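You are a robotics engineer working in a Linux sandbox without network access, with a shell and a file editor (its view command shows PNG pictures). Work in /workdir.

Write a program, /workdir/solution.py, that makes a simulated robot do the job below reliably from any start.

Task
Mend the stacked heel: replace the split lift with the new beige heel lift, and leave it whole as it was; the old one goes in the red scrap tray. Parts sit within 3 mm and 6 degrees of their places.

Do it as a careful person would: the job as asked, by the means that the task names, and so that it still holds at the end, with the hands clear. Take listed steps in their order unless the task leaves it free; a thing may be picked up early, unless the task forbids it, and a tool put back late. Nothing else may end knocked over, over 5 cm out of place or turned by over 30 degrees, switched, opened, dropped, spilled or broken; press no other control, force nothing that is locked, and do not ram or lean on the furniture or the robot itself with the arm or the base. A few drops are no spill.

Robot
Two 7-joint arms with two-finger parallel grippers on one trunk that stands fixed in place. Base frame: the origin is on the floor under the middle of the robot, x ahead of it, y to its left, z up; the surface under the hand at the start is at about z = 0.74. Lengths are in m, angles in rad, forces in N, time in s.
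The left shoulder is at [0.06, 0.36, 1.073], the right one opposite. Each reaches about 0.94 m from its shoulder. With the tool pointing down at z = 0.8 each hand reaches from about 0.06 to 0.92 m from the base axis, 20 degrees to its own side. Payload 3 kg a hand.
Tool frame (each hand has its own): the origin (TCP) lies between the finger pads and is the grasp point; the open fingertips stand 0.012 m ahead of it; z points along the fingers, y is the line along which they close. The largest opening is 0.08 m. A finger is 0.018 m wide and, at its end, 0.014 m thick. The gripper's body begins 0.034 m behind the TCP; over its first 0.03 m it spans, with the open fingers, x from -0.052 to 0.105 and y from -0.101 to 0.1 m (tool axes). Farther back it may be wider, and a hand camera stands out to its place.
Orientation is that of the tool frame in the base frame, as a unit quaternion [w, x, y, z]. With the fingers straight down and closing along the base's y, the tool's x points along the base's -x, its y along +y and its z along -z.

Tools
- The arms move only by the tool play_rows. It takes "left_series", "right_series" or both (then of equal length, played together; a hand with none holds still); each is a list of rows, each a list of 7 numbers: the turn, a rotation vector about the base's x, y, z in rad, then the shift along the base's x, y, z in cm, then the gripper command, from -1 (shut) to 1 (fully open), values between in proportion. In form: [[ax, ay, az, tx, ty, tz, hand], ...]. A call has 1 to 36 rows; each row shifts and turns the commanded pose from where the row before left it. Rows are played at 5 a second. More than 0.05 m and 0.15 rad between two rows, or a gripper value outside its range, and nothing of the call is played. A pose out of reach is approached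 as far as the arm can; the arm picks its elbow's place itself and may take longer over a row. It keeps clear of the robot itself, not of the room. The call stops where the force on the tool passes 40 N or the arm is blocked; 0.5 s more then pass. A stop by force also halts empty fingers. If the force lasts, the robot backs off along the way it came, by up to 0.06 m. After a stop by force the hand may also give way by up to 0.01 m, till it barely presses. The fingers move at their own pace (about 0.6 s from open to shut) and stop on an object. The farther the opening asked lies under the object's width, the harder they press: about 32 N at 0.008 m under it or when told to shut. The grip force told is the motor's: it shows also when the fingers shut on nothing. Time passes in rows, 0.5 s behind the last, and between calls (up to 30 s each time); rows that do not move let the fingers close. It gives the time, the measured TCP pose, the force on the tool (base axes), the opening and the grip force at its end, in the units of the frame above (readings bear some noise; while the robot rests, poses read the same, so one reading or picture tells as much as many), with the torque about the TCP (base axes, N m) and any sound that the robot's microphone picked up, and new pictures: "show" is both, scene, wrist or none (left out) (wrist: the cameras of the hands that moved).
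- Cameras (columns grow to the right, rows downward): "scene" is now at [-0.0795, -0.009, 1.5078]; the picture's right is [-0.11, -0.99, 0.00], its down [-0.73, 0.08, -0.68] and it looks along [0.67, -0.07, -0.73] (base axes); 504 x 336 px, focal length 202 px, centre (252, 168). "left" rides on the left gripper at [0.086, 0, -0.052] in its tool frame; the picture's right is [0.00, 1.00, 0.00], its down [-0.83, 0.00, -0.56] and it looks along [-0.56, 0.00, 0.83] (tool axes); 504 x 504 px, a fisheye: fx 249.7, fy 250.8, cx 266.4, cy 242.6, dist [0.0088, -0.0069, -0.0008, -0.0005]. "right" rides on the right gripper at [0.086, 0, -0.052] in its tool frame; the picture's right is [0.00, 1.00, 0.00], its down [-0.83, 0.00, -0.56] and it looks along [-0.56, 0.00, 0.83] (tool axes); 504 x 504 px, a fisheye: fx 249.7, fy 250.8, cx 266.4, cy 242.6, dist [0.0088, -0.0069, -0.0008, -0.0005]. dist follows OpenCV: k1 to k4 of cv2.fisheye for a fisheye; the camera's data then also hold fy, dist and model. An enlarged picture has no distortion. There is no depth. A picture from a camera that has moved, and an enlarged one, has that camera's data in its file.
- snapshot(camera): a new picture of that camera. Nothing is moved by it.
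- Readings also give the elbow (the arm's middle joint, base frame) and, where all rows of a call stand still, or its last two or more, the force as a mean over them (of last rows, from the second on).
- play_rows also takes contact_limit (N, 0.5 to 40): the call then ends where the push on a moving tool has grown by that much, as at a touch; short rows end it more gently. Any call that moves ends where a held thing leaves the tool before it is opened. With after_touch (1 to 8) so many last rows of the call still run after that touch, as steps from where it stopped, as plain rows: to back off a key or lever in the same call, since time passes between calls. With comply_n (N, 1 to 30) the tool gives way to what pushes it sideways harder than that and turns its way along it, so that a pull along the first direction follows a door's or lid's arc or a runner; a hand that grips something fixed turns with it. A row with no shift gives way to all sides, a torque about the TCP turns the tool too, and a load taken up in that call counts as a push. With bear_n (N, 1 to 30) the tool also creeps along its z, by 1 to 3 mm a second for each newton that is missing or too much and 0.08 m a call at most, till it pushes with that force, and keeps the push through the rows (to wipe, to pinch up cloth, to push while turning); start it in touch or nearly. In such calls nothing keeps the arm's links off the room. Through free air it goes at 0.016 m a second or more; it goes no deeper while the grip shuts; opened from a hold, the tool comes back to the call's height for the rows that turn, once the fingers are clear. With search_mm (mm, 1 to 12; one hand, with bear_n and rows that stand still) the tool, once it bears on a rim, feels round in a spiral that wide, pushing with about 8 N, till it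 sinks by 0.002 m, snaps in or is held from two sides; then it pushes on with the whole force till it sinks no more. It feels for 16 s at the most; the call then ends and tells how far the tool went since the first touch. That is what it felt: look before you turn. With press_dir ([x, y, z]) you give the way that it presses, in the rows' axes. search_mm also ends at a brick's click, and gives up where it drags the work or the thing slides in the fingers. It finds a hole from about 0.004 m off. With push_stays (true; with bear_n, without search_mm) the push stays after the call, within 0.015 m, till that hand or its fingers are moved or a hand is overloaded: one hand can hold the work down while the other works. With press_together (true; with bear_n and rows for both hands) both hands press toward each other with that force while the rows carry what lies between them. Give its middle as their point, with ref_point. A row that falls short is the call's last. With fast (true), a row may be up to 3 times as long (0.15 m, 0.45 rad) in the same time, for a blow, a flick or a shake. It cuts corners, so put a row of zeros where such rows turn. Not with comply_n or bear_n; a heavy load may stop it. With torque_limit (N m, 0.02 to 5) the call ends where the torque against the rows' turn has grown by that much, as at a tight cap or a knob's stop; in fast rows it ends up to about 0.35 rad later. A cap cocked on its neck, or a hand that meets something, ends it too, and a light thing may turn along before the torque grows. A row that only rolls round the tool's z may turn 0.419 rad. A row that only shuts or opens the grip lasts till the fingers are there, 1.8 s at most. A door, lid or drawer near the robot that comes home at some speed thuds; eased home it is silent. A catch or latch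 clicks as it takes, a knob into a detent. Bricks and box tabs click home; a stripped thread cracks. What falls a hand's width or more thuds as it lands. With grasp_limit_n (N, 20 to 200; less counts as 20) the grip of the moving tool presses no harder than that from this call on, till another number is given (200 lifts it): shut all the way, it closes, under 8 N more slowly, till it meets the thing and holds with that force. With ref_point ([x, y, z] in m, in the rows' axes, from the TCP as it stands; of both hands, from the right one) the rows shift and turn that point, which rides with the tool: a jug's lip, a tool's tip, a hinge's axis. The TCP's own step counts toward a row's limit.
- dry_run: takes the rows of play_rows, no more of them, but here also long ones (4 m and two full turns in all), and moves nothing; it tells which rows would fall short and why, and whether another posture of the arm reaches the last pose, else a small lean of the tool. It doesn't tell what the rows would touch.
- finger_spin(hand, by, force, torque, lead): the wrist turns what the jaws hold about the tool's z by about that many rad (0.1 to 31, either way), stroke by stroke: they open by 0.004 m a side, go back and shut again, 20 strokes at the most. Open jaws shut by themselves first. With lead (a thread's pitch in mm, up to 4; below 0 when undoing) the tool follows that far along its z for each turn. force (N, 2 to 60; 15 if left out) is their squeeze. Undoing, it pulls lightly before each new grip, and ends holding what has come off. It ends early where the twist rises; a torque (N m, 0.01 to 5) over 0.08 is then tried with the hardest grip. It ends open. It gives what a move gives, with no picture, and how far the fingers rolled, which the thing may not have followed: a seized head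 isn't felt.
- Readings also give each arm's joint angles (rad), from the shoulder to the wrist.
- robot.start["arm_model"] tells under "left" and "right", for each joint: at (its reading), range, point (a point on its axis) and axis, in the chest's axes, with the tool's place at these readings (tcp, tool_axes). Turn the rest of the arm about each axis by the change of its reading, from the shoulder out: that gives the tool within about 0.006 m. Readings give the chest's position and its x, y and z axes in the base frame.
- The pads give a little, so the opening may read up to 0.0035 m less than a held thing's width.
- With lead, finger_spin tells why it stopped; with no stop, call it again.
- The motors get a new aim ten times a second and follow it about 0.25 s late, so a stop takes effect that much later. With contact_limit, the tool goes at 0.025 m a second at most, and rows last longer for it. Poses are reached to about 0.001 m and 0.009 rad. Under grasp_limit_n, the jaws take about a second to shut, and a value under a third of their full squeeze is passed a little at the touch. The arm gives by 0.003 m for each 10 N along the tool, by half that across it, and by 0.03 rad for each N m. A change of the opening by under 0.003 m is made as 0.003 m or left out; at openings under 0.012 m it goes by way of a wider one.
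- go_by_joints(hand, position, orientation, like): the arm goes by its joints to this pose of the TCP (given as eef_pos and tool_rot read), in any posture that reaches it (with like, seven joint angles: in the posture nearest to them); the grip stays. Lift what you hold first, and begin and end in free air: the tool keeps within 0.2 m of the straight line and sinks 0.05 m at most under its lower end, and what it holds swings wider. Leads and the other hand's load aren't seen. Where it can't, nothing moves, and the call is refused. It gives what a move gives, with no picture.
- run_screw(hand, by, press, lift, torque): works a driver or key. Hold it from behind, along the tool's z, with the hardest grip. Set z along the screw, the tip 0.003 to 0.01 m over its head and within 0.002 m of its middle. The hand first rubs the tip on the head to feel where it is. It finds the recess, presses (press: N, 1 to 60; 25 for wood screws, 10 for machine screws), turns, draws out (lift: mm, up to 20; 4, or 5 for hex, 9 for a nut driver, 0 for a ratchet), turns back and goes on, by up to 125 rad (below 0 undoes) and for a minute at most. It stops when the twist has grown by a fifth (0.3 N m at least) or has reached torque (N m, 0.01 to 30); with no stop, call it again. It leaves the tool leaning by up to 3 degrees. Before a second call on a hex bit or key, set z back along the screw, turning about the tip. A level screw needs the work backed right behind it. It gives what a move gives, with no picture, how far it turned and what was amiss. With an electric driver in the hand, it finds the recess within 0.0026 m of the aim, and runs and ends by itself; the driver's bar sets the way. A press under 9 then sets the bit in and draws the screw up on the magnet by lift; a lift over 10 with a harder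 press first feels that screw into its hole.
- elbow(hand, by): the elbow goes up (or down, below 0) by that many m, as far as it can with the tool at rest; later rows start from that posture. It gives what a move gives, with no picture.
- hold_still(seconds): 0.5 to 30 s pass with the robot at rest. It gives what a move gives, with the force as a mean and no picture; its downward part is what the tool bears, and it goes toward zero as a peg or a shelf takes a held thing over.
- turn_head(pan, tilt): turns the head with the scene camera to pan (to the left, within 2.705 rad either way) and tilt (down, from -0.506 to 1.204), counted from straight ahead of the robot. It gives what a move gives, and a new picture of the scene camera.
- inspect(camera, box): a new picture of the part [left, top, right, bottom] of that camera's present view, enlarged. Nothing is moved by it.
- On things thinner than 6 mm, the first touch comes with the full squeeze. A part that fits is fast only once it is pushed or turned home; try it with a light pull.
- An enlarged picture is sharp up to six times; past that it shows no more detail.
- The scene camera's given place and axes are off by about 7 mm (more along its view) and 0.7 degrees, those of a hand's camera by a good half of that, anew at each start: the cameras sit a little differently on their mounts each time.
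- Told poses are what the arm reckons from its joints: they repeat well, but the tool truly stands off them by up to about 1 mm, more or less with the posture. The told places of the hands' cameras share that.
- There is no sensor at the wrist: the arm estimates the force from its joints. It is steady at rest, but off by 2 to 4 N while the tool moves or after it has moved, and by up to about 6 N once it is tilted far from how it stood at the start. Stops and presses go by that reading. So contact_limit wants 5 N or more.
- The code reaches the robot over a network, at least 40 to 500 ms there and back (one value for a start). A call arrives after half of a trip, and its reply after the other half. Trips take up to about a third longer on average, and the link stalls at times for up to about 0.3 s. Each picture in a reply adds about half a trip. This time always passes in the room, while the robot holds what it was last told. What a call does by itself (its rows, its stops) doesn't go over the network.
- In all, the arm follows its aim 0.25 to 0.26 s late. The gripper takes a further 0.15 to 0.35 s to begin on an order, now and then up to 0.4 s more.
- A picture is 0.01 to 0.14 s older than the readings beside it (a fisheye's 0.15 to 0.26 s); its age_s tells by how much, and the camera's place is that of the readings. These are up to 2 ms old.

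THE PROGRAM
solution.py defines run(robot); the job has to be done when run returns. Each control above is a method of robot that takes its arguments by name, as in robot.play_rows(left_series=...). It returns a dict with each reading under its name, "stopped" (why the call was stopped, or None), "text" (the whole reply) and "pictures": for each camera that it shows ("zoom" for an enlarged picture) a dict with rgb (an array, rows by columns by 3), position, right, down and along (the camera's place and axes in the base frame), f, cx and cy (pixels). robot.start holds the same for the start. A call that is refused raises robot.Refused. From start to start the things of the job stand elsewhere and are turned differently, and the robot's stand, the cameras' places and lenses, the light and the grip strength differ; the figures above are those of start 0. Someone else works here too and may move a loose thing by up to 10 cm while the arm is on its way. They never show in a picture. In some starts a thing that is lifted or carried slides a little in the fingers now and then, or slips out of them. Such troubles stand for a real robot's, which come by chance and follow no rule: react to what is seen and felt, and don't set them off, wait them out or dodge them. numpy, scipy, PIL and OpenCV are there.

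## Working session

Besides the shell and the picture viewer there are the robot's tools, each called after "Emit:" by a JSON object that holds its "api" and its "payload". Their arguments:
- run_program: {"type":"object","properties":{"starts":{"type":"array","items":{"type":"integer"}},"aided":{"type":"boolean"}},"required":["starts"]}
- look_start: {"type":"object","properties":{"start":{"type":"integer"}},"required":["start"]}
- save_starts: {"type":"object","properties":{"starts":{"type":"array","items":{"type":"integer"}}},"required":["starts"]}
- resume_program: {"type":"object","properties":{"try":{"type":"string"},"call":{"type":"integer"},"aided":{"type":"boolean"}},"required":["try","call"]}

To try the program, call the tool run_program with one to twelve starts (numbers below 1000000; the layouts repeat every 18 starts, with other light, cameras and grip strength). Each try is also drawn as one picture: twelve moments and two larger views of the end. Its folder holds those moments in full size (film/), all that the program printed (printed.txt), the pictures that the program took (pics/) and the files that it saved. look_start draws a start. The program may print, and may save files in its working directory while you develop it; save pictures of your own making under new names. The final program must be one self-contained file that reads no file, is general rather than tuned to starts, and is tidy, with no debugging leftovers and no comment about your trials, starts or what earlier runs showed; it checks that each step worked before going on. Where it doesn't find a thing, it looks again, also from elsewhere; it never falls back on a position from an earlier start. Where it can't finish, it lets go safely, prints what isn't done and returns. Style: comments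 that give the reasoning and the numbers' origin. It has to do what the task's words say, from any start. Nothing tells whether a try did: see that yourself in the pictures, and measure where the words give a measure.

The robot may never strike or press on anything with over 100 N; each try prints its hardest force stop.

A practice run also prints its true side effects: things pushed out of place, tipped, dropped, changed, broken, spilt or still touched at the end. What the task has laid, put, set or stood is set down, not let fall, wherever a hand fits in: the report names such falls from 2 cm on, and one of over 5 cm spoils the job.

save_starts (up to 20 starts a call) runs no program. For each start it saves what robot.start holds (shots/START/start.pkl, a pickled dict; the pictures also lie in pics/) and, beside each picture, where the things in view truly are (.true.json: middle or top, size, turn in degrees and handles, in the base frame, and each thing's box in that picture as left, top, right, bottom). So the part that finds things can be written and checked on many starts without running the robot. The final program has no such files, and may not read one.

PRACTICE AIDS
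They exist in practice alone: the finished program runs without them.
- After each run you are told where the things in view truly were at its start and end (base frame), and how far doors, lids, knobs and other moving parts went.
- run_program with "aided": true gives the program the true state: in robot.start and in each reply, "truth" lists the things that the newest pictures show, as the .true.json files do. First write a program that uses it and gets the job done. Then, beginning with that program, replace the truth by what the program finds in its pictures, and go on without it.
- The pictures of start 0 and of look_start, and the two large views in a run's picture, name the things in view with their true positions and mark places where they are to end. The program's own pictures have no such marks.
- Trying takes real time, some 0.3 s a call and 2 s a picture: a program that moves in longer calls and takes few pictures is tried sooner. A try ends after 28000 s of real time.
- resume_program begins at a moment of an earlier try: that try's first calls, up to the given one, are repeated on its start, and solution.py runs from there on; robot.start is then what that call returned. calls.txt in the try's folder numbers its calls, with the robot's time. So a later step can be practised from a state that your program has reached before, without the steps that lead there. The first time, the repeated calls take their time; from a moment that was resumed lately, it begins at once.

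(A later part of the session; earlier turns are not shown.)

```bash
cd /workdir; cat src/c_room.py
```

```text
# ---------------------------------------------------------------- room for the hand

class Solid:
    """A box from low to high in some frame, its upright edges rounded to a radius."""

    def __init__(self, frame, low, high, radius=0.0):
        self.frame = frame @ Pose(np.add(low, high) / 2)
        self.half, self.radius = np.subtract(high, low) / 2, radius

    def distance(self, points):
        over = np.abs(self.frame.local(points)) - self.half
        flat = over[..., :2] + self.radius
        side = np.linalg.norm(np.maximum(flat, 0), axis=-1) + np.minimum(flat.max(-1), 0) - self.radius
        return (np.hypot(np.maximum(side, 0), np.maximum(over[..., 2], 0))
                + np.minimum(np.maximum(side, over[..., 2]), 0))


def column(frame, x, y, radius, bottom, top):
    return Solid(frame, (x - radius, y - radius, bottom), (x + radius, y + radius, top), radius)


def stand_solids(stand, layers):
    """Base plate, post, seat, stack, pins, the rising sole and its clamp, as measured."""
    solids = [Solid(stand, (PLATE_X[0], -PLATE_HALF_WIDTH, 0), (PLATE_X[1], PLATE_HALF_WIDTH, PLATE_HEIGHT)),
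              column(stand, 0.006, 0, 0.022, 0, 0.08), column(stand, 0, 0, 0.035, 0.078, SEAT_HEIGHT),
              column(stand, 0, 0, 0.028, SEAT_HEIGHT, SEAT_HEIGHT + layers * THICK),
              Solid(stand, (-0.011, -0.002, SEAT_HEIGHT), (0.011, 0.002, PIN_HEIGHT))]
    return solids + [Solid(stand, (x_from, -half, bottom), (x_to, half, top)) for x_from, x_to, half, bottom, top in (
        (0.0, 0.06, 0.034, 0.075, 0.103), (0.06, 0.10, 0.038, 0.080, 0.120), (0.10, 0.14, 0.047, 0.080, 0.138),
        (0.14, 0.228, 0.053, 0.085, 0.152), (0.135, 0.165, 0.068, 0.090, 0.158))]


def leaflet_solids(leaflet):
    """Its leaning face, a centimetre proud for what the picture can't tell, and the prop behind it."""
    half = LEAFLET_WIDTH / 2 + 0.01
    face = leaflet @ Pose(R=turn([-LEAFLET_LEAN, 0, 0]))
    return [Solid(face, (-half, -0.01, -0.02), (half, 0.04, LEAFLET_HEIGHT / np.cos(LEAFLET_LEAN) + 0.01)),
            Solid(leaflet, (-half, 0.06, 0), (half, LEAFLET_DEPTH + 0.01, 0.1))]


def tray_solids(tray):
    x, y, height = TRAY_SIZE[0] / 2, TRAY_SIZE[1] / 2, TRAY_SIZE[2]
    return [Solid(tray, low, high) for low, high in (
        ((-x, -y, -0.02), (x, y, TRAY_FLOOR - 0.001)),
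        ((-x, -y, 0), (TRAY_WALL - x, y, height)), ((x - TRAY_WALL, -y, 0), (x, y, height)),
        ((-x, -y, 0), (x, TRAY_WALL - y, height)), ((-x, y - TRAY_WALL, 0), (x, y, height)))]


def plate_solids(part, pose):
    x, y = part.length / 2, part.width / 2
    return [column(pose, y - x, 0, y, -THICK, 0), Solid(pose, (y - x, -y, -THICK), (x, y, 0))]


def box_skin(low, high, step):
    points = grid(*(np.linspace(a, b, int(np.ceil(abs(b - a) / step)) + 1) for a, b in zip(low, high)))
    return points[(np.isclose(points, low) | np.isclose(points, high)).any(1)]


# In the tool's frame: the gripper's body, the block behind it, the camera and the wrist.
HAND_POINTS = np.vstack([box_skin((-0.022, -0.102, -0.045), (0.022, 0.102, -0.034), 0.015),
                         box_skin((-0.033, -0.102, -0.125), (0.033, 0.102, -0.046), 0.022),
                         box_skin((-0.052, -0.015, -0.085), (-0.033, 0.015, -0.045), 0.02),
                         box_skin((0.033, -0.016, -0.081), (0.108, 0.016, -0.046), 0.019),
                         box_skin((-0.05, -0.05, -0.27), (0.05, 0.05, -0.125), 0.05)])


def finger_points(opening):
    """Each finger is 14 mm thick at its end and 26 mm from 2.5 cm farther back."""
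    rings = [grid([-0.0105, 0, 0.0105], opening / 2 + np.linspace(0, thick, 3), [z]) for z, thick in (
        (FINGERTIP, 0.014), (0.004, 0.014), (-0.005, 0.014), (-0.013, 0.021), (-0.022, 0.026), (-0.03, 0.026))]
    return np.vstack(rings + [ring * [1, -1, 1] for ring in rings])


def tool_yaw(tool):
    """The hand's turn about the vertical, within the one turn that is centred on the wrist's range.

    The last joint runs from -3.65 to 2.08 and reads the bearing from the shoulder less this turn.
    """
    middle = np.arctan2(*(tool.p[:2] - SHOULDER)[::-1]) + 0.785
    return middle + wrapped(Pose(R=tool.R @ DOWN).yaw - middle), middle


def wrist_allows(tool):
    yaw, middle = tool_yaw(tool)
    return abs(yaw - middle) < 2.6  # half the range is 2.86


def radius_of(place):
    return np.linalg.norm(place[..., :2] - SHOULDER, axis=-1)


def between(start, goal, step):
    """Poses from start to goal, turning the way that the wrist's range allows; rows may turn 0.15 rad."""
    yaws = [tool_yaw(pose)[0] for pose in (start, goal)]
    leans = [turn_vector(pose.R @ DOWN @ yawed(-yaw)) for pose, yaw in zip((start, goal), yaws)]
    swing = abs(yaws[1] - yaws[0]) + np.linalg.norm(leans[1] - leans[0])
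    count = int(np.ceil(max(np.linalg.norm(goal.p - start.p) / step, swing / 0.13, 1)))
    return [Pose(start.p + s * (goal.p - start.p),
                 turn(leans[0] + s * (leans[1] - leans[0])) @ yawed(yaws[0] + s * (yaws[1] - yaws[0])) @ DOWN)
            for s in np.linspace(0, 1, count + 1)]


def backed(tool, by):
    return tool @ Pose([0, 0, -by])


class Scene:
    """What is known of the bench and the things on it."""

    def __init__(self):
        self.bench_tint = self.stand = self.leaflet = self.tray = None
        self.bare = np.zeros((0, 3))
        self.stack = list(OLD_STACK)
        self.lying = {}  # the last seen pose of each loose part

    @property
    def bench_z(self):
        return self.stand.p[2]

    def seat(self, layer):
        """The pose of the plate that lies in this layer of the heel, the lowest being 0."""
        return self.stand @ Pose([0, 0, SEAT_HEIGHT + (layer + 1) * THICK])

    @property
    def gate(self):
        """The place behind the heel where the hand can rise past the seat with 2 cm to spare."""
        return self.stand @ [-0.11, 0, 0]

    def off_axis(self, place):
        return np.linalg.norm(place[:2] - self.stand.p[:2])

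    def in_tray(self, pose):
        if self.tray is None:
            return False
        return bool(np.all(np.abs(self.tray.local(pose.p)) < np.multiply(TRAY_SIZE, [0.4, 0.4, 1])))

    def solids(self, without=None):
        solids = stand_solids(self.stand, len(self.stack))
        solids += leaflet_solids(self.leaflet) if self.leaflet else []
        solids += tray_solids(self.tray) if self.tray else []
        for part, pose in self.lying.items():
            solids += plate_solids(part, pose) if part is not without else []
        return solids

    def room(self, tools, opening, solids, load=()):
        """The least spare room of the hand over these poses, and of load, points that it carries.

        The fingers are placed to a millimetre or two; the body gets 5 mm more for its coarser model.
        """
        close = np.vstack([finger_points(opening), np.reshape(load, (-1, 3))])
        points = np.vstack([close, HAND_POINTS])
        margins = np.where(np.arange(len(points)) < len(close), 0.0, 0.005)
        world = np.array([tool @ points for tool in tools])
        gaps = np.min([solid.distance(world) for solid in solids], 0) - 0.001
        return (np.minimum(gaps, world[..., 2] - self.bench_z) - margins).min()

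    def landed(self, part, pose, eye):
        """The pose moved along the line of sight, which a picture hardly fixes, till the part rests on
        the bench or on something low."""
        shifts = np.arange(0.04, -0.04, -0.0005)[:, None] * (eye - pose.p) / (eye[2] - pose.p[2])
        points = pose @ underside(part) + shifts[:, None]
        gaps = [solid.distance(points) for solid in self.solids(part) if solid.frame.p[2] < self.bench_z + 0.03]
        sunk = np.min([points[..., 2] - self.bench_z, *gaps], (0, 2)) < -0.001
        return pose.shifted(shifts[max(np.argmax(sunk) - 3, 0)])

    def hides(self, eye, target):
        """Whether the stand or the leaflet lies on the line of sight."""
        line = target + np.linspace(0.012, np.linalg.norm(eye - target), 60)[:, None] * unit(eye - target)
        solids = stand_solids(self.stand, len(self.stack)) + (leaflet_solids(self.leaflet) if self.leaflet else [])
        return min(solid.distance(line).min() for solid in solids) < -0.002


# A grasp is the tool's pose in the part's frame. The plain one has the pads on the straight sides, the
# camera behind the round back, and the fingertips 2 mm short of the underside so that they take one plate.
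Grasp = namedtuple("Grasp", "tool span opening")
TIP_GAP = 0.002
PLAIN = Pose([0, 0, FINGERTIP + TIP_GAP - THICK], DOWN)


def grasps_for(part):
    """Ways to pinch a plate's rim, the best first: from any side, leaning, off centre, shallow or tight."""
    rated = []
    for heading, shift, lean in product(range(16), (0, 0.005, -0.005, 0.012, -0.012),
                                        (0, 0.2, -0.2, 0.4, -0.4, 0.6, 0.75)):
        frame = Pose(R=yawed(heading * np.pi / 8))
        along, across, _ = frame.local(outline(part, 0.001)[0]).T
        # The pads have to meet the part at its widest, and a leaning pad is in effect narrower.
        met = across[np.abs(along - shift) < 0.008 - 0.005 * abs(lean)]
        if np.ptp(met) < np.ptp(across) - 0.0015:
            continue
        # A leaning pad holds by its lower corner, so that corner is what lies on the middle.
        corner = 0.0105 * np.clip(lean / 0.6, -1, 1)
        lift = (0.0105 - abs(corner)) * abs(np.sin(lean)) + TIP_GAP - THICK
        tool = (frame @ Pose([shift, (met.max() + met.min()) / 2, lift], turn([0, lean, 0]))
                @ Pose([-corner, 0, FINGERTIP], DOWN))
        cost = 3 * (heading != 0) + 1.5 * (heading % 4 != 0) + 4 * abs(lean) + 100 * abs(shift)
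        for shallow, play in product((0, 0.002), (0.012, 0.006)):
            rated.append((-cost - 500 * shallow - 0.7 * (play < 0.01),
                          Grasp(tool.shifted(shallow * UP), np.ptp(met), np.ptp(across) + play)))
    return best_first(rated)
```

```bash
cd /workdir; cat src/d_arm.py
```

```text
# ---------------------------------------------------------------- the arm

def pose_in(reading, hand):
    w, x, y, z = reading[hand + "_tool_rot"]
    return Pose(reading[hand + "_eef_pos"], Rotation.from_quat([x, y, z, w]).as_matrix())


def rows_along(poses, opening):
    grip = 2 * opening / MAX_OPENING - 1
    return [[*map(float, turn_vector(b.R @ a.R.T)), *map(float, 100 * (b.p - a.p)), float(grip)]
            for a, b in zip(poses, poses[1:])]


class Arm:
    """One arm, its gripper and its camera."""

    def __init__(self, robot, hand):
        self.robot, self.hand, self.reading = robot, hand, robot.start
        self.opening = MAX_OPENING  # as asked, not as measured
        self.held = self.hold = None  # the part in the fingers and its pose in the tool's frame
        self.lens = Picture(robot.start["pictures"][hand], Pose())
        self.told_camera = self.pose.inverse() @ self.lens.told
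        self.mount = Pose()

    @property
    def pose(self):
        return pose_in(self.reading, self.hand)

    @property
    def width(self):
        return self.reading[self.hand + "_width"]

    @property
    def eye(self):
        """The camera's place in the tool's frame."""
        return (self.told_camera @ self.mount).p

    def play(self, rows, **options):
        """Plays rows and tells whether all of them ran."""
        for first in range(0, len(rows), 36):
            self.reading = self.robot.play_rows(**{self.hand + "_series": rows[first:first + 36]}, **options)
            # The pads give by up to 3.5 mm; fingers that have closed farther hold nothing.
            if self.held and (self.width < self.held.width - 0.005 or "left the tool" in str(self.reading["stopped"])):
                self.held = self.hold = None
                raise Slipped
            if self.reading["stopped"]:
                return False
        return True

    def stay(self, rows, **options):
        return self.play(rows_along([Pose()] * (rows + 1), self.opening), **options)

    def move(self, goal, step=0.04, **options):
        """Goes straight to goal, by step a row. Two still rows let it settle, as pictures lag behind."""
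        return self.play(rows_along(between(self.pose, goal, step) + [goal] * 2, self.opening), **options)

    def swing(self, goal):
        """Goes to goal by the joints, so that the shoulder doesn't flip where the upper arm passes the vertical."""
        bearing = np.arctan2(*(goal.p[:2] * (MIRROR if self.hand == "left" else 1) - SHOULDER)[::-1])
        x, y, z, w = Rotation.from_matrix(goal.R).as_quat()
        try:
            self.reading = self.robot.go_by_joints(hand=self.hand, position=goal.p.tolist(), orientation=[w, x, y, z],
                                                   like=[bearing, 0.3, 0.0, 1.5, 0.0, 1.2, bearing])
        except self.robot.Refused:
            self.move(goal)

    def feel(self, start, goal, step=0.0015):
        """Goes to start, creeps on to goal and tells whether it met something on that last stretch.

        A quick move ends up to a millimetre off; the first slow row takes that out. The limit of 6 N is
        just over the error of the force reading.
        """
        if not self.move(start, 0.008):
            raise Blocked
        way = [self.pose, *between(start, goal, step), goal, goal]
        return not self.play(rows_along(way, self.opening), contact_limit=6)

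    def grip(self, opening):
        self.opening = min(opening, MAX_OPENING)
        self.stay(1)

    def let_go(self, play):
        self.held = self.hold = None
        self.grip(self.width + play)

    def reaches(self, *goals):
        rows = [row for start, goal in zip((self.pose, *goals), goals)
                for row in rows_along(between(start, goal, 1.0)[::4] + [goal], self.opening)]
        return "fall short" not in self.robot.dry_run(**{self.hand + "_series": rows})["text"]

    def snapshot(self):
        return Picture(self.robot.snapshot(camera=self.hand)["pictures"][self.hand], self.mount)

    def close_up(self, target, radius):
        """An enlarged picture of what lies within radius of target, at six times at most."""
        camera = self.pose @ self.told_camera @ self.mount
        half = np.clip(self.lens.shot["f"] * radius / np.linalg.norm(target - camera.p), 42, 200)
        middle = np.clip(self.lens.pixels(target, camera), half, len(self.lens.logs) - half)
        box = [int(v) for v in (*(middle - half), *(middle + half))]
        return Picture(self.robot.inspect(camera=self.hand, box=box)["pictures"]["zoom"], self.mount)
```

```bash
cd /workdir; cat src/e_job.py
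```

```text
# ---------------------------------------------------------------- the job

# How far a part may be off a guess: shifts along and turns about its x, y and z.
UNCALIBRATED = (0.008, 0.008, 0.008, 0.008, 0.008, 0.12)
ON_PINS = (0.001, 0.001, 0.0002, 0.004, 0.004, 0.02)
FLAT = (0.004, 0.004, 0.0004, 0.008, 0.008, 0.15)
PROPPED = (0.004, 0.004, 0.002, 0.12, 0.12, 0.15)
IN_HAND = (0.003, 0.001, 0.0006, 0.01, 0.03, 0.04)
SLID = (0.003, 0.001, 0.004, 0.02, 0.1, 0.06)
SEEN = 0.45  # share of edges met: a plate gives 0.5 to 0.95, the bench's speckle up to 0.35

STANDOFF = 0.045  # from here the camera sees a whole part, and the fingers are clear of it
TOUCH_HEIGHT = 0.153  # of the TCP over the bench when shut fingers touch the top piece's ribs
STEPS = 40  # for one part; an untroubled transfer takes two
LEFT_REST = Pose([0.35, 0.55, 1.2], DOWN)
MEETING = np.array([0.56, -0.08, 1.12])  # of the two hands: level wrists there clear the leaflet by 6 cm
COMPASS = [yawed(angle)[:, 0] for angle in np.arange(16) * np.pi / 8]


class Job:
    def __init__(self, robot):
        self.arm, self.left, self.scene = Arm(robot, "right"), Arm(robot, "left"), Scene()
        self.heel_sightings = []
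        self.left_to_do = ["the heel isn't taken apart", "the split lift isn't in the tray",
                           "the heel isn't rebuilt with the new lift", "the top piece isn't pressed home"]

    def run(self):
        self.clear_the_view()
        self.find_heel()
        self.calibrate()
        self.survey()
        self.search(NEW, self.scene.stand.p - [0.12, 0.05, 0])  # no heel is opened without its new lift
        for part in OLD_STACK[:0:-1]:
            self.transfer(part, self.park)
        self.left_to_do.pop(0)
        self.transfer(SPLIT, self.scrap)
        self.left_to_do.pop(0)
        for part in NEW_STACK:
            self.transfer(part, self.thread)
        self.left_to_do.pop(0)
        self.press_home()
        self.left_to_do.pop(0)

    def finish(self):
        """Sets down whatever is still held and lifts the hand clear."""
        arm = self.arm
        try:
            if arm.held:
                self.park(arm.held)
        except (Slipped, Blocked, Stuck):
            with suppress(Slipped):
                if arm.held:
                    arm.feel(arm.pose, arm.pose.at_height(self.scene.bench_z), 0.003)
            arm.let_go(0.014)
        arm.move(Pose([*arm.pose.p[:2], max(arm.pose.p[2], BENCH_Z + 0.31)], arm.pose.R), 0.02)

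    # ------------------------------------------------------------ getting about

    def load(self):
        arm = self.arm
        return arm.hold @ underside(arm.held) if arm.held else ()

    def room(self, tools, solids):
        return self.scene.room(tools, max(self.arm.width, self.arm.opening), solids, self.load())

    def way(self, start, goal):
        """Poses up to goal along the lowest way that stays a centimetre clear, or as clear as its ends are."""
        solids = self.scene.solids()
        wanted = min(0.01, self.room([start, goal], solids) - 0.001)
        for height in (0.0, *(self.scene.bench_z + np.arange(0.1, 0.4, 0.03))):
            corners = [start, *(end.at_height(height) for end in (start, goal) if end.p[2] < height), goal]
            legs = list(zip(corners, corners[1:]))
            if self.room([pose for leg in legs for pose in between(*leg, 0.015)], solids) > wanted:
                break
        return [pose for leg in legs for pose in between(*leg, 0.03)[1:]]

    def travel(self, *goals):
        poses = [self.arm.pose]
        for goal in goals:
            poses += self.way(poses[-1], goal)
        if not self.arm.play(rows_along(poses + poses[-1:] * 2, self.arm.opening)):
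            raise Blocked

    def carry(self, goal):
        """Carries the held part low over the bench, and up or down only behind the heel, so that it
        has no long fall and doesn't land under the shoe if it slips."""
        scene, here = self.scene, self.arm.pose
        leaving, arriving = (scene.off_axis(end.p) < 0.03 for end in (here, goal))
        if leaving == arriving:
            return self.travel(goal)
        top = here if leaving else goal
        high = Pose([*scene.gate[:2], top.p[2]], top.R)
        low = high.at_height(scene.bench_z + FINGERTIP + STANDOFF)
        self.travel(*((high, low) if leaving else (low, high)), goal)

    def overlook(self, target, yaw):
        """Brings the camera about 0.3 m over target, higher where the leaflet is in the way."""
        place = target + yawed(yaw) @ [0.04, 0, 0]
        place[:2] = SHOULDER + unit(place[:2] - SHOULDER) * np.clip(radius_of(place), 0.35, 0.74)
        for height in (0.24, 0.28, 0.32):
            tool = Pose([*place[:2], self.scene.bench_z + height], yawed(yaw) @ DOWN)
            if self.room([tool], self.scene.solids()) > 0.015:
                break
        self.travel(tool)
        return self.arm.snapshot()

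    # ------------------------------------------------------------ the first look round

    def clear_the_view(self):
        self.left.move(self.left.pose.at_height(LEFT_REST.p[2]))
        self.left.move(LEFT_REST)
        self.arm.move(self.arm.pose.at_height(1.15))

    def fit(self, picture, plates, guess, spread):
        return fit_plates(picture, plates, self.scene.bench_tint, guess, spread)

    def find_heel(self):
        """Finds the stand's plate from high up and makes sure by the stack that stands over it."""
        arm, scene = self.arm, self.scene
        for x, y in ((0.58, -0.02), (0.54, 0.12), (0.66, -0.16), (0.72, 0.04), (0.48, -0.12)):
            arm.swing(Pose([x, y, 1.15], turn([0, 0.2, 0]) @ DOWN))
            arm.stay(2)
            picture = arm.snapshot()
            scene.bench_tint = bench_tint_in(picture)
            scene.stand = find_stand(picture, scene.bench_tint)
            if scene.stand is not None:
                top = scene.seat(len(OLD_STACK) - 1)
                arm.move(scene.stand @ Pose([-0.06, 0, HEEL_HEIGHT + 0.1], DOWN))
                pose, share = self.fit(arm.close_up(top.p, 0.06), OLD_STACK, top, UNCALIBRATED)
                if share > SEEN:
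                    scene.stand = level([*pose.p[:2], BENCH_Z], pose.yaw)
                    return
                arm.move(arm.pose.at_height(1.15))
        raise Stuck("the heel wasn't found")

    def calibrate(self):
        """Works out the camera's mount from views all round the heel and a touch on its top."""
        arm, scene = self.arm, self.scene
        views, top = [], scene.seat(len(OLD_STACK) - 1)
        for yaw, back, height in ((0.0, 0.06, 0.10), (1.4, 0.0, 0.035), (-0.8, 0.0, 0.035), (0.0, 0.0, 0.03),
                                  (0.7, 0.02, 0.05), (-0.4, 0.02, 0.06)):
            arm.move(top @ Pose(R=yawed(yaw)) @ Pose([-back, 0, height], DOWN))
            arm.stay(2)
            picture = arm.close_up(top.p - 1.5 * THICK * UP, 0.052)
            pose, share = self.fit(picture, OLD_STACK, top, UNCALIBRATED)
            if share > SEEN:
                views.append((picture, pose))
            if len(views) == 4:
                break
        if len(views) < 3:
            raise Stuck("the heel can't be seen well enough")
        _, top, _ = calibrated(views, top, 0.003)
        scene.stand = level([*top.p[:2], BENCH_Z], top.yaw)
        scene.stand = scene.stand.at_height(self.touch_top(0.012) - TOUCH_HEIGHT)
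        arm.mount, top, _ = calibrated(views, scene.seat(len(OLD_STACK) - 1), 0.0002)
        scene.stand = level([*top.p[:2], scene.bench_z], top.yaw)

    def touch_top(self, doubt, force=None):
        """The TCP's height when the shut fingers touch the top piece, after pressing it with force."""
        arm = self.arm
        touch = self.scene.stand @ Pose([0, 0, TOUCH_HEIGHT], DOWN)
        arm.move(backed(touch, 0.02))
        arm.grip(0.0)
        if not arm.feel(backed(touch, doubt), backed(touch, -doubt), 0.001):
            raise Stuck("there is no top piece where the heel should be")
        if force:
            arm.stay(10, bear_n=force)
        height = arm.pose.p[2]
        arm.move(backed(touch, 0.02), 0.01)
        return height

    def survey(self):
        """Maps the bench from over the stand's near side, where the shoe hides neither leaflet nor tray."""
        arm, scene = self.arm, self.scene
        arm.grip(MAX_OPENING)
        arm.move(arm.pose.at_height(scene.bench_z + 0.3))
        for x, y in ((-0.02, 0.0), (0.08, -0.08), (-0.08, 0.06)):
            arm.move(scene.stand @ Pose([x, y, 0.37], DOWN))
            picture = arm.snapshot()
            scene.leaflet = scene.leaflet or find_leaflet(picture, scene.bench_tint, scene.stand)
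            scene.tray = scene.tray or find_tray(picture, scene.bench_tint, scene.stand.p, 0.42)
            scene.bare = np.vstack([scene.bare, bare_places(picture, scene.bench_tint, scene.stand)])
            if scene.leaflet and scene.tray:
                return
        if scene.tray is None:
            raise Stuck("the scrap tray wasn't found")

    # ------------------------------------------------------------ finding a loose part

    def measure(self, part, guess):
        """The pose of a loose part that lies near guess, from a close-up; or None."""
        scene = self.scene
        picture = self.arm.close_up(guess.p, 0.058)
        eye, low = picture.camera.p, guess.p[2] < scene.bench_z + 0.06
        ground = scene.bench_z + (TRAY_FLOOR if scene.in_tray(guess) else 0.0) + THICK
        pose, share = self.fit(picture, [part], level([*guess.p[:2], ground], guess.yaw), FLAT) if low else (None, 0)
        if share < 0.75:
            # It may be propped up on something. A free fit meets foreign edges more easily, so it must do better.
            def refit(start):
                return self.fit(picture, [part], scene.landed(part, start, eye) if low else start, PROPPED)

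            starts = [guess] + [Pose(guess.p, turn(0.3 * axis) @ yawed(guess.yaw)) for axis in COMPASS[::2]]
            propped, propped_share = refit(max(map(refit, starts), key=lambda fit: fit[1])[0])
            if propped_share > max(share + 0.1, 0.6 if low else 0.75):
                pose, share = propped, propped_share
        return pose if share > SEEN and likeness(face_tint(picture, part, pose) - scene.bench_tint, part) > 0.2 else None

    def looks_like(self, picture, part, pose):
        """Whether, of all loose parts, this one's tint suits the place best. It needs the hand far off."""
        tint = face_tint(picture, part, pose) - self.scene.bench_tint
        return part is min([part, *self.scene.lying],
                           key=lambda other: np.linalg.norm((tint - other.tint) / [0.05, 0.05, 0.18]))

    def search(self, part, near):
        """Looks for a loose part from over near, then from all round the stand, and notes where it lies.

        The shoe comes last: a part seldom stays on it, and the stack there looks much like one.
        """
        scene = self.scene
        scene.lying.pop(part, None)
        places = [(near, 0.0), (near, 1.5)] + [(scene.stand @ [x, y, 0], yaw) for x, y, yaw in (
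            (-0.16, -0.14, 0.0), (-0.16, 0.08, 0.0), (0.1, -0.16, 0.0), (0.05, -0.2, 1.5), (0.06, 0.1, 0.0),
            (0.22, -0.12, 0.0), (-0.26, 0.0, 1.5), (0.0, 0.0, 3.0))]
        self.arm.grip(MAX_OPENING)
        for on_shoe, (place, yaw) in product((False, True), places):
            picture = self.overlook(np.array([*place[:2], scene.bench_z]), yaw)
            eye = picture.camera.p
            if on_shoe:
                guesses = spot_plates(picture, part, scene.bench_tint, scene.stand @ [0.06, 0, 0.13], 0.12)
            else:
                middle = np.array([*eye[:2], scene.bench_z + THICK]) + yawed(yaw) @ [0.06, 0, 0]
                guesses = [guess for guess in spot_plates(picture, part, scene.bench_tint, middle, 0.24)
                           if not scene.hides(eye, guess.p)]
            for guess in guesses:
                pose = self.measure(part, guess) if self.looks_like(picture, part, guess) else None
                if pose and not (on_shoe and scene.off_axis(pose.p) < 0.015 and pose.tilt < 0.2):
                    scene.lying[part] = pose
                    return
        raise Stuck(f"the {part.name} wasn't found")

    # ------------------------------------------------------------ taking hold

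    def transfer(self, part, deliver):
        """Takes a part from wherever it is and delivers it. After a mishap it goes on from what is known."""
        arm, scene = self.arm, self.scene
        for _ in range(STEPS):
            try:
                if arm.held:
                    if deliver(part):
                        return
                elif part in scene.stack:
                    self.take_off(part)
                elif part in scene.lying:
                    self.pick_up(part)
                else:
                    self.recover(part)
            except Slipped:
                print(f"The {part.name} slipped out of the fingers.")
            except Blocked:
                print(f"The hand met something while working on the {part.name}; backing off.")
                with suppress(Slipped):
                    arm.move(arm.pose.shifted(0.04 * UP), 0.01)
        raise Stuck(f"the {part.name} couldn't be brought to its place")

    def recover(self, part):
        """Finds a part that was lost near the hand. One that fell over the pins is taken off them again,
        like any other, so that it ends up set down and not dropped."""
        arm, scene = self.arm, self.scene
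        place = arm.pose.p
        arm.move(arm.pose.shifted(0.03 * UP), 0.01)
        if scene.off_axis(place) < 0.05 and self.is_seated(part):
            scene.stack.append(part)
        else:
            self.search(part, place)

    def close_on(self, part, pose, grasp):
        """Shuts the fingers on a part at pose; the opening tells whether that is what they hold."""
        arm = self.arm
        arm.grip(0.0)
        # The pads give by up to 3.5 mm, and a part that is pinched aslant may turn to its narrowest.
        if not part.width - 0.0045 < arm.width < grasp.span + 0.0015:
            arm.grip(grasp.opening)
            return False
        arm.held, arm.hold = part, arm.pose.inverse() @ pose
        arm.hold.p[1] = grasp.tool.inverse().p[1]  # the fingers centre it
        return True

    def take_off(self, part):
        """Draws the uppermost plate straight up off the pins."""
        arm, scene = self.arm, self.scene
        seat = scene.seat(len(scene.stack) - 1)
        grasp = Grasp(PLAIN, part.width, part.width + 0.018)
        arm.grip(grasp.opening)
        self.travel(self.over_pins(PLAIN.inverse(), 0.012))
        if arm.feel(backed(seat @ PLAIN, 0.01), seat @ PLAIN):
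            raise Blocked
        # Seen from here the plate looks as it will in the fingers, so the camera's errors are the same
        # for the pins' place now and for the held plate's later, and they drop out of the aim.
< truncated lines 300-345 >
...    tool = seen @ grasp.tool
        if np.linalg.norm(seen.p - pose.p) > 0.015 or scene.room([tool], grasp.opening, scene.solids(part)) < -0.001:
            return
        arm.feel(backed(tool, 0.016), tool, 0.002)
        if np.linalg.norm(arm.pose.p - tool.p) > 0.0025 or not self.close_on(part, seen, grasp):
            arm.move(backed(tool, STANDOFF), 0.01)
            return
        del scene.lying[part]
        arm.move(arm.pose.shifted(STANDOFF * unit(UP - tool.R[:, 2])), 0.01)

    def plan_drag(self, part, pose):
        """The tool's pose with the shut fingertips on the part, and a way from there into the open.

        They stand as far in as the hand has room for, because a rubber part follows them only by halves.
        """
        scene, solids, ways = self.scene, self.scene.solids(part), []
        for out in COMPASS:
            path = pose.p + np.linspace(0, 0.06, 12)[:, None] * out
            gaps = np.min([solid.distance(path) for solid in solids], 0)
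            # The part must stay on the bench, and should come no nearer to what it touches.
            if np.linalg.norm(scene.bare[:, :2] - path[-1, :2], axis=1).min() < 0.05:
                ways.append((gaps[-1] + 3 * (gaps.min() - gaps[0]), 0.06 * out))
        for way, ahead, lean in product(best_first(ways)[:4], (-0.2, 0.05, 0.32), (0.0, 0.2, 0.35, 0.5, 0.6, 0.7)):
            for toward, yaw in product(COMPASS if lean else COMPASS[:1], np.arange(24) * np.pi / 12):
                if lean and toward @ unit(pose.p - scene.stand.p) < 0.1:
                    continue
                axes = turn(lean * np.cross(UP, toward)) @ yawed(yaw) @ DOWN
                tips = finger_points(0.0) @ axes.T
                lowest = tips[tips[:, 2] < tips[:, 2].min() + 0.001].mean(0)
                tool = Pose(pose @ (ahead * part.width * unit(way @ pose.R * [1, 1, 0])) - lowest, axes)
                # The fingertips end on the bench's level, or near it.
                end = tool.shifted(way + (scene.bench_z + THICK - pose.p[2]) * UP)
                if (wrist_allows(tool) and scene.room([tool], 0.0, solids) > 0
                        and scene.room([backed(tool, 0.03), tool.shifted(way / 2), end], 0.0, solids) > 0
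                        and self.arm.reaches(backed(tool, 0.03), tool, end)):
                    return tool, way
        raise Stuck(f"there is no room to take the {part.name}")

    def drag(self, part, pose):
        """Draws a hemmed-in part into the open with the fingertips, which grip it better than the bench does."""
        arm = self.arm
        tool, way = self.plan_drag(part, pose)
        arm.grip(0.0)
        self.travel(backed(tool, 0.03))
        del self.scene.lying[part]
        if arm.feel(backed(tool, 0.012), tool.shifted(-0.005 * UP)):
            arm.move(arm.pose.shifted(way), 0.004, bear_n=6, press_dir=[0, 0, -1])
        arm.move(backed(arm.pose, 0.02), 0.005)

    # ------------------------------------------------------------ putting down

    def set_down(self, part, tool):
        """Lowers the held part till it touches, lets go, backs off and notes how it lies."""
        arm = self.arm
        arm.feel(tool.shifted(0.012 * UP), tool.shifted(-0.006 * UP), 0.0012)
        pose = arm.pose @ arm.hold
        self.scene.lying[part] = level(pose.p, pose.yaw)
        arm.let_go(0.007)
        arm.move(arm.pose.shifted(STANDOFF * UP), 0.01)
        seen = self.measure(part, self.scene.lying[part])
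        if seen is None:
            self.search(part, pose.p)
        else:
            self.scene.lying[part] = seen

    def parking_place(self):
        """Where the held part is to lie: on bare bench, where the plain grasp can take it again.

        It is best near the gate, off the way to the tray, and where no other part lies on the way to it.
        """
        arm, scene = self.arm, self.scene
        places = scene.bare[(radius_of(scene.bare) > 0.33) & (radius_of(scene.bare) < 0.72)]
        gate = scene.gate[:2]

        def off_way(points, goals):
            way = goals - gate
            share = np.clip(((points - gate) * way).sum(-1) / ((way * way).sum(-1) + 1e-9), 0, 1)
            return np.linalg.norm(points - gate - share[..., None] * way, axis=-1)

        costs = np.abs(np.linalg.norm(places[:, :2] - gate, axis=1) - 0.12)
        costs += 3 * np.maximum(0.1 - off_way(places[:, :2], scene.tray.p[:2]), 0)
        for other in (pose.p[:2] for pose in scene.lying.values()):
            costs += np.where(np.linalg.norm(places[:, :2] - other, axis=1) < 0.088, np.inf, 0)
            costs += 2 * np.maximum(0.07 - np.minimum(off_way(other, places[:, :2]), off_way(places[:, :2], other)), 0)
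        solids = scene.solids()
        turns = (0.0, 0.5, -0.5, 1.0, 1.57, 2.3, 3.0)
        options = [(cost + 0.04 * abs(by), place, by) for cost, place in zip(costs, places) for by in turns
                   if np.isfinite(cost)]
        for _, place, by in sorted(options, key=lambda option: option[0]):
            pose = level([*place[:2], scene.bench_z + THICK], scene.stand.yaw + by)
            tool, plain = pose @ arm.hold.inverse(), pose @ PLAIN
            # Checked 12 mm up, the room is that beside the hand and not the bench under its fingertips.
            if (wrist_allows(tool) and wrist_allows(plain)
                    and scene.room([plain.shifted(0.012 * UP)], MAX_OPENING, solids) > 0.012
                    and scene.room([tool.shifted(0.006 * UP)], arm.width + 0.01, solids) > 0):
                return tool
        raise Stuck("there is no free place on the bench")

    def park(self, part):
        tool = self.parking_place()
        self.carry(tool.shifted(STANDOFF * UP))
        self.set_down(part, tool)
        return True

    def tray_place(self):
        """The tool's pose for laying the held part in the tray. A far tray takes a leaning hand."""
        arm, scene = self.arm, self.scene
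        solids, load = scene.solids(), self.load()
        lean_axis = np.cross(unit(np.append(scene.tray.p[:2] - SHOULDER, 0)), UP)
        for lean in (0.0, 0.1, 0.2, 0.3, 0.4, 0.5):
            options = []
            for yaw, x, y in product(np.arange(-1, 3.3, np.pi / 8), (0, -0.006, -0.015, 0.006), (0, -0.008, 0.008)):
                pose = Pose(scene.tray @ [x, y, TRAY_FLOOR], turn(lean * lean_axis) @ yawed(scene.tray.yaw + yaw))
                tool = pose @ arm.hold.inverse()
                lowest = (tool @ np.vstack([finger_points(arm.width + 0.007), load]))[:, 2].min()
                tool = tool.shifted((scene.bench_z + TRAY_FLOOR - lowest) * UP)
                if wrist_allows(tool):
                    way_in = [tool.shifted(by * UP) for by in (0.002, 0.04)]
                    sides = [solid for solid in solids if solid.frame.p[2] > scene.bench_z]
                    options.append((scene.room(way_in, arm.width + 0.007, sides, load) - 0.05 * np.hypot(x, y), tool))
            room, tool = max(options, key=lambda option: option[0])
            if room > -0.001 and arm.reaches(tool.shifted(STANDOFF * UP), tool.shifted([0.01, 0, -0.005])):
                return tool
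        raise Stuck("the scrap tray is out of reach")

    def way_into_tray(self):
        """The tool's poses beside the tray, over it and in it.

        The first two hold the part a centimetre over the rim, so that it can't fall in from a height.
        """
        scene, inside = self.scene, self.tray_place()
        over = inside.shifted((TRAY_SIZE[2] - TRAY_FLOOR + 0.01) * UP)
        gates = [over.shifted(0.15 * out) for out in COMPASS]  # half the tray, half a part and 5 cm
        for beside in sorted(gates, key=lambda gate: np.linalg.norm(gate.p - scene.stand.p)):
            if self.room([beside.shifted(0.1 * UP), *between(beside, over, 0.02)], scene.solids()) > 0.004:
                return beside, over, inside
        raise Stuck("there is no way into the scrap tray")

    def look_at_tray(self):
        """Notes where the tray stands now, for it is loose, and tells whether that is where it stood."""
        scene, known = self.scene, self.scene.tray
        tray = find_tray(self.arm.snapshot(), scene.bench_tint, known.p, 0.2)
        for yaw in (0.0, 1.5):
            tray = tray or find_tray(self.overlook(known.p - [0.15, 0, 0], yaw), scene.bench_tint, known.p, 0.25)
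        if tray is None:
            raise Stuck("the scrap tray wasn't found")
        scene.tray = tray
        return np.linalg.norm(tray.p - known.p) < 0.02

    def scrap(self, part):
        """Lays the held part in the tray and tells whether it is then seen to lie there."""
        arm, scene = self.arm, self.scene
        self.carry(self.way_into_tray()[0].shifted(0.1 * UP))
        if not self.look_at_tray():
            return False
        beside, over, inside = self.way_into_tray()
        self.travel(beside)
        if not arm.move(over, 0.02):
            raise Blocked
        self.set_down(part, inside)
        self.travel(inside.shifted(0.12 * UP))
        self.look_at_tray()
        return scene.in_tray(scene.lying[part])

    # ------------------------------------------------------------ rebuilding

    def over_pins(self, hold, gap):
        """The tool's pose that holds a plate square over the pins, its underside gap above their tips."""
        return self.scene.stand @ Pose([0, 0, PIN_HEIGHT + THICK + gap]) @ hold.inverse()

    def look_in_hand(self):
        """Measures how the held part lies in the fingers. Gives the picture, or None where it can't."""
        arm = self.arm
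        picture = arm.close_up(arm.pose @ arm.hold.p, 0.045)
        guess = arm.pose @ arm.hold
        pose, share = self.fit(picture, [arm.held], guess, IN_HAND)
        if share < 0.6:
            slid, slid_share = self.fit(picture, [arm.held], guess, SLID)
            if slid_share > share + 0.1:
                pose, share = slid, slid_share
        if share < 0.9 * SEEN:
            return None
        arm.hold = arm.pose.inverse() @ pose
        return picture

    def holds_plainly(self):
        off = self.arm.hold.inverse() @ PLAIN.inverse()
        return np.linalg.norm(turn_vector(off.R)) < 0.15 and np.all(np.abs(off.p) < [0.014, 0.004, 0.007])

    def thread(self, part):
        """Lowers the held part over the pins onto the stack. One held awry is set down and taken anew."""
        arm, scene = self.arm, self.scene
        picture = None
        if self.holds_plainly():
            self.carry(self.over_pins(arm.hold, 0.014))
            picture = self.look_in_hand()
        if picture is None or not self.holds_plainly():
            self.park(part)
            return False
        if part is TOP and not shows_tread(picture, arm.pose @ arm.hold):  # a lift's two faces are alike
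            print("The top piece lies upside down; turning it over.")
            self.turn_over(part)
            return False
        seated = scene.seat(len(scene.stack)) @ arm.hold.inverse()
        # On the pins' tips a lift stands 13 mm high or more, the top piece 5 mm; its last 1.5 mm take a press.
        allowed = 0.003 if part is TOP else 0.008
        arm.feel(self.over_pins(arm.hold, 0.008), seated.shifted(-0.003 * UP))
        if arm.pose.p[2] - seated.p[2] > allowed:
            arm.stay(2, bear_n=8, search_mm=4)  # it stands on the pins' tips: feel round for them
        if arm.pose.p[2] - seated.p[2] > allowed:
            arm.move(arm.pose.at_height(self.over_pins(arm.hold, 0.014).p[2]), 0.003)
            self.park(part)
            return False
        if part is TOP:
            arm.stay(8, bear_n=25)
        arm.let_go(0.012)
        arm.move(arm.pose.at_height(self.over_pins(PLAIN.inverse(), 0.014).p[2]), 0.01)
        if self.is_seated(part):
            scene.stack.append(part)
        return part in scene.stack

    def turn_over(self, part):
        """Hands the held part to the left hand, which takes it from its other face and sets it down."""
        arm, left, scene = self.arm, self.left, self.scene
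        reach = np.maximum(radius_of(scene.bare), radius_of(scene.bare[:, :2] * MIRROR))
        room = np.min([solid.distance(scene.bare + z * UP) for solid in scene.solids() for z in (0, 0.1)], 0)
        place = scene.bare[np.argmax(np.minimum(room, 0.16) - np.abs(reach - 0.6) / 10 - (reach > 0.72))]
        down = level(place + THICK * UP, 0.0) @ PLAIN
        try:
            self.travel(Pose(MEETING, DOWN))
            arm.move(Pose(MEETING, turn([np.pi / 2, 0, 0]) @ yawed(-np.pi / 2) @ DOWN))
            # The fingers face each other and close crosswise, the left ones ending flush with the far face.
            take = Pose(arm.pose @ arm.hold.p, turn([-np.pi / 2, 0, 0]) @ DOWN) @ Pose([0, 0, -FINGERTIP])
            left.swing(Pose(MEETING + [0, 0.35, 0], DOWN))
            left.move(backed(take, 0.15))
            if left.feel(backed(take, 0.02), take):
                raise Blocked
            left.grip(0.0)
            if abs(left.width - part.length) > 0.005:
                raise Blocked
            arm.let_go(0.02)
            left.held = part
            arm.move(backed(arm.pose, 0.1), 0.02)
            arm.move(Pose(MEETING - [0, 0.32, 0], DOWN))
            for goal in (Pose(MEETING, DOWN), down.shifted(0.26 * UP), down.shifted(STANDOFF * UP)):
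                left.move(goal, 0.03)
            left.feel(down.shifted(0.014 * UP), down.shifted(-0.008 * UP))
        finally:
            left.let_go(MAX_OPENING)
            left.move(backed(left.pose, 0.1), 0.02)
            left.move(Pose([*left.pose.p[:2], MEETING[2]], left.pose.R))
            left.swing(LEFT_REST)
        self.search(part, place)

    def is_seated(self, part):
        """Whether a look from behind the heel shows the part lying squarely on the stack."""
        arm, scene = self.arm, self.scene
        seat = scene.seat(len(scene.stack))
        arm.grip(MAX_OPENING)
        arm.move(scene.stand @ Pose([-0.01, 0, PIN_HEIGHT + 0.035], DOWN))
        picture = arm.close_up(seat.p, 0.05)
        pose, share = self.fit(picture, [part], seat, (0.0015, 0.0015, 0.001, 0.01, 0.01, 0.03))
        return (share > 0.9 * SEEN and np.linalg.norm(pose.p - seat.p) < 0.003
                and likeness(face_tint(picture, part, pose) - scene.bench_tint, part) > 0.2)

    def press_home(self):
        """Presses the top piece with the shut fingers till it feels as low as it did at the start."""
        for force in (25, 30, 30):
            self.touch_top(0.006, force)
            if self.touch_top(0.004) - self.scene.bench_z < TOUCH_HEIGHT + 0.0008:
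                return
        raise Stuck("the top piece stands proud")


def run(robot):
    job = Job(robot)
    try:
        job.run()
    except (Stuck, Blocked, robot.Refused) as trouble:
        print(f"Stopped: {str(trouble) or 'the hand is blocked'}. Not done: {'; '.join(job.left_to_do)}.")
    else:
        print("The heel is mended and the split lift lies in the scrap tray.")
    job.finish()
```

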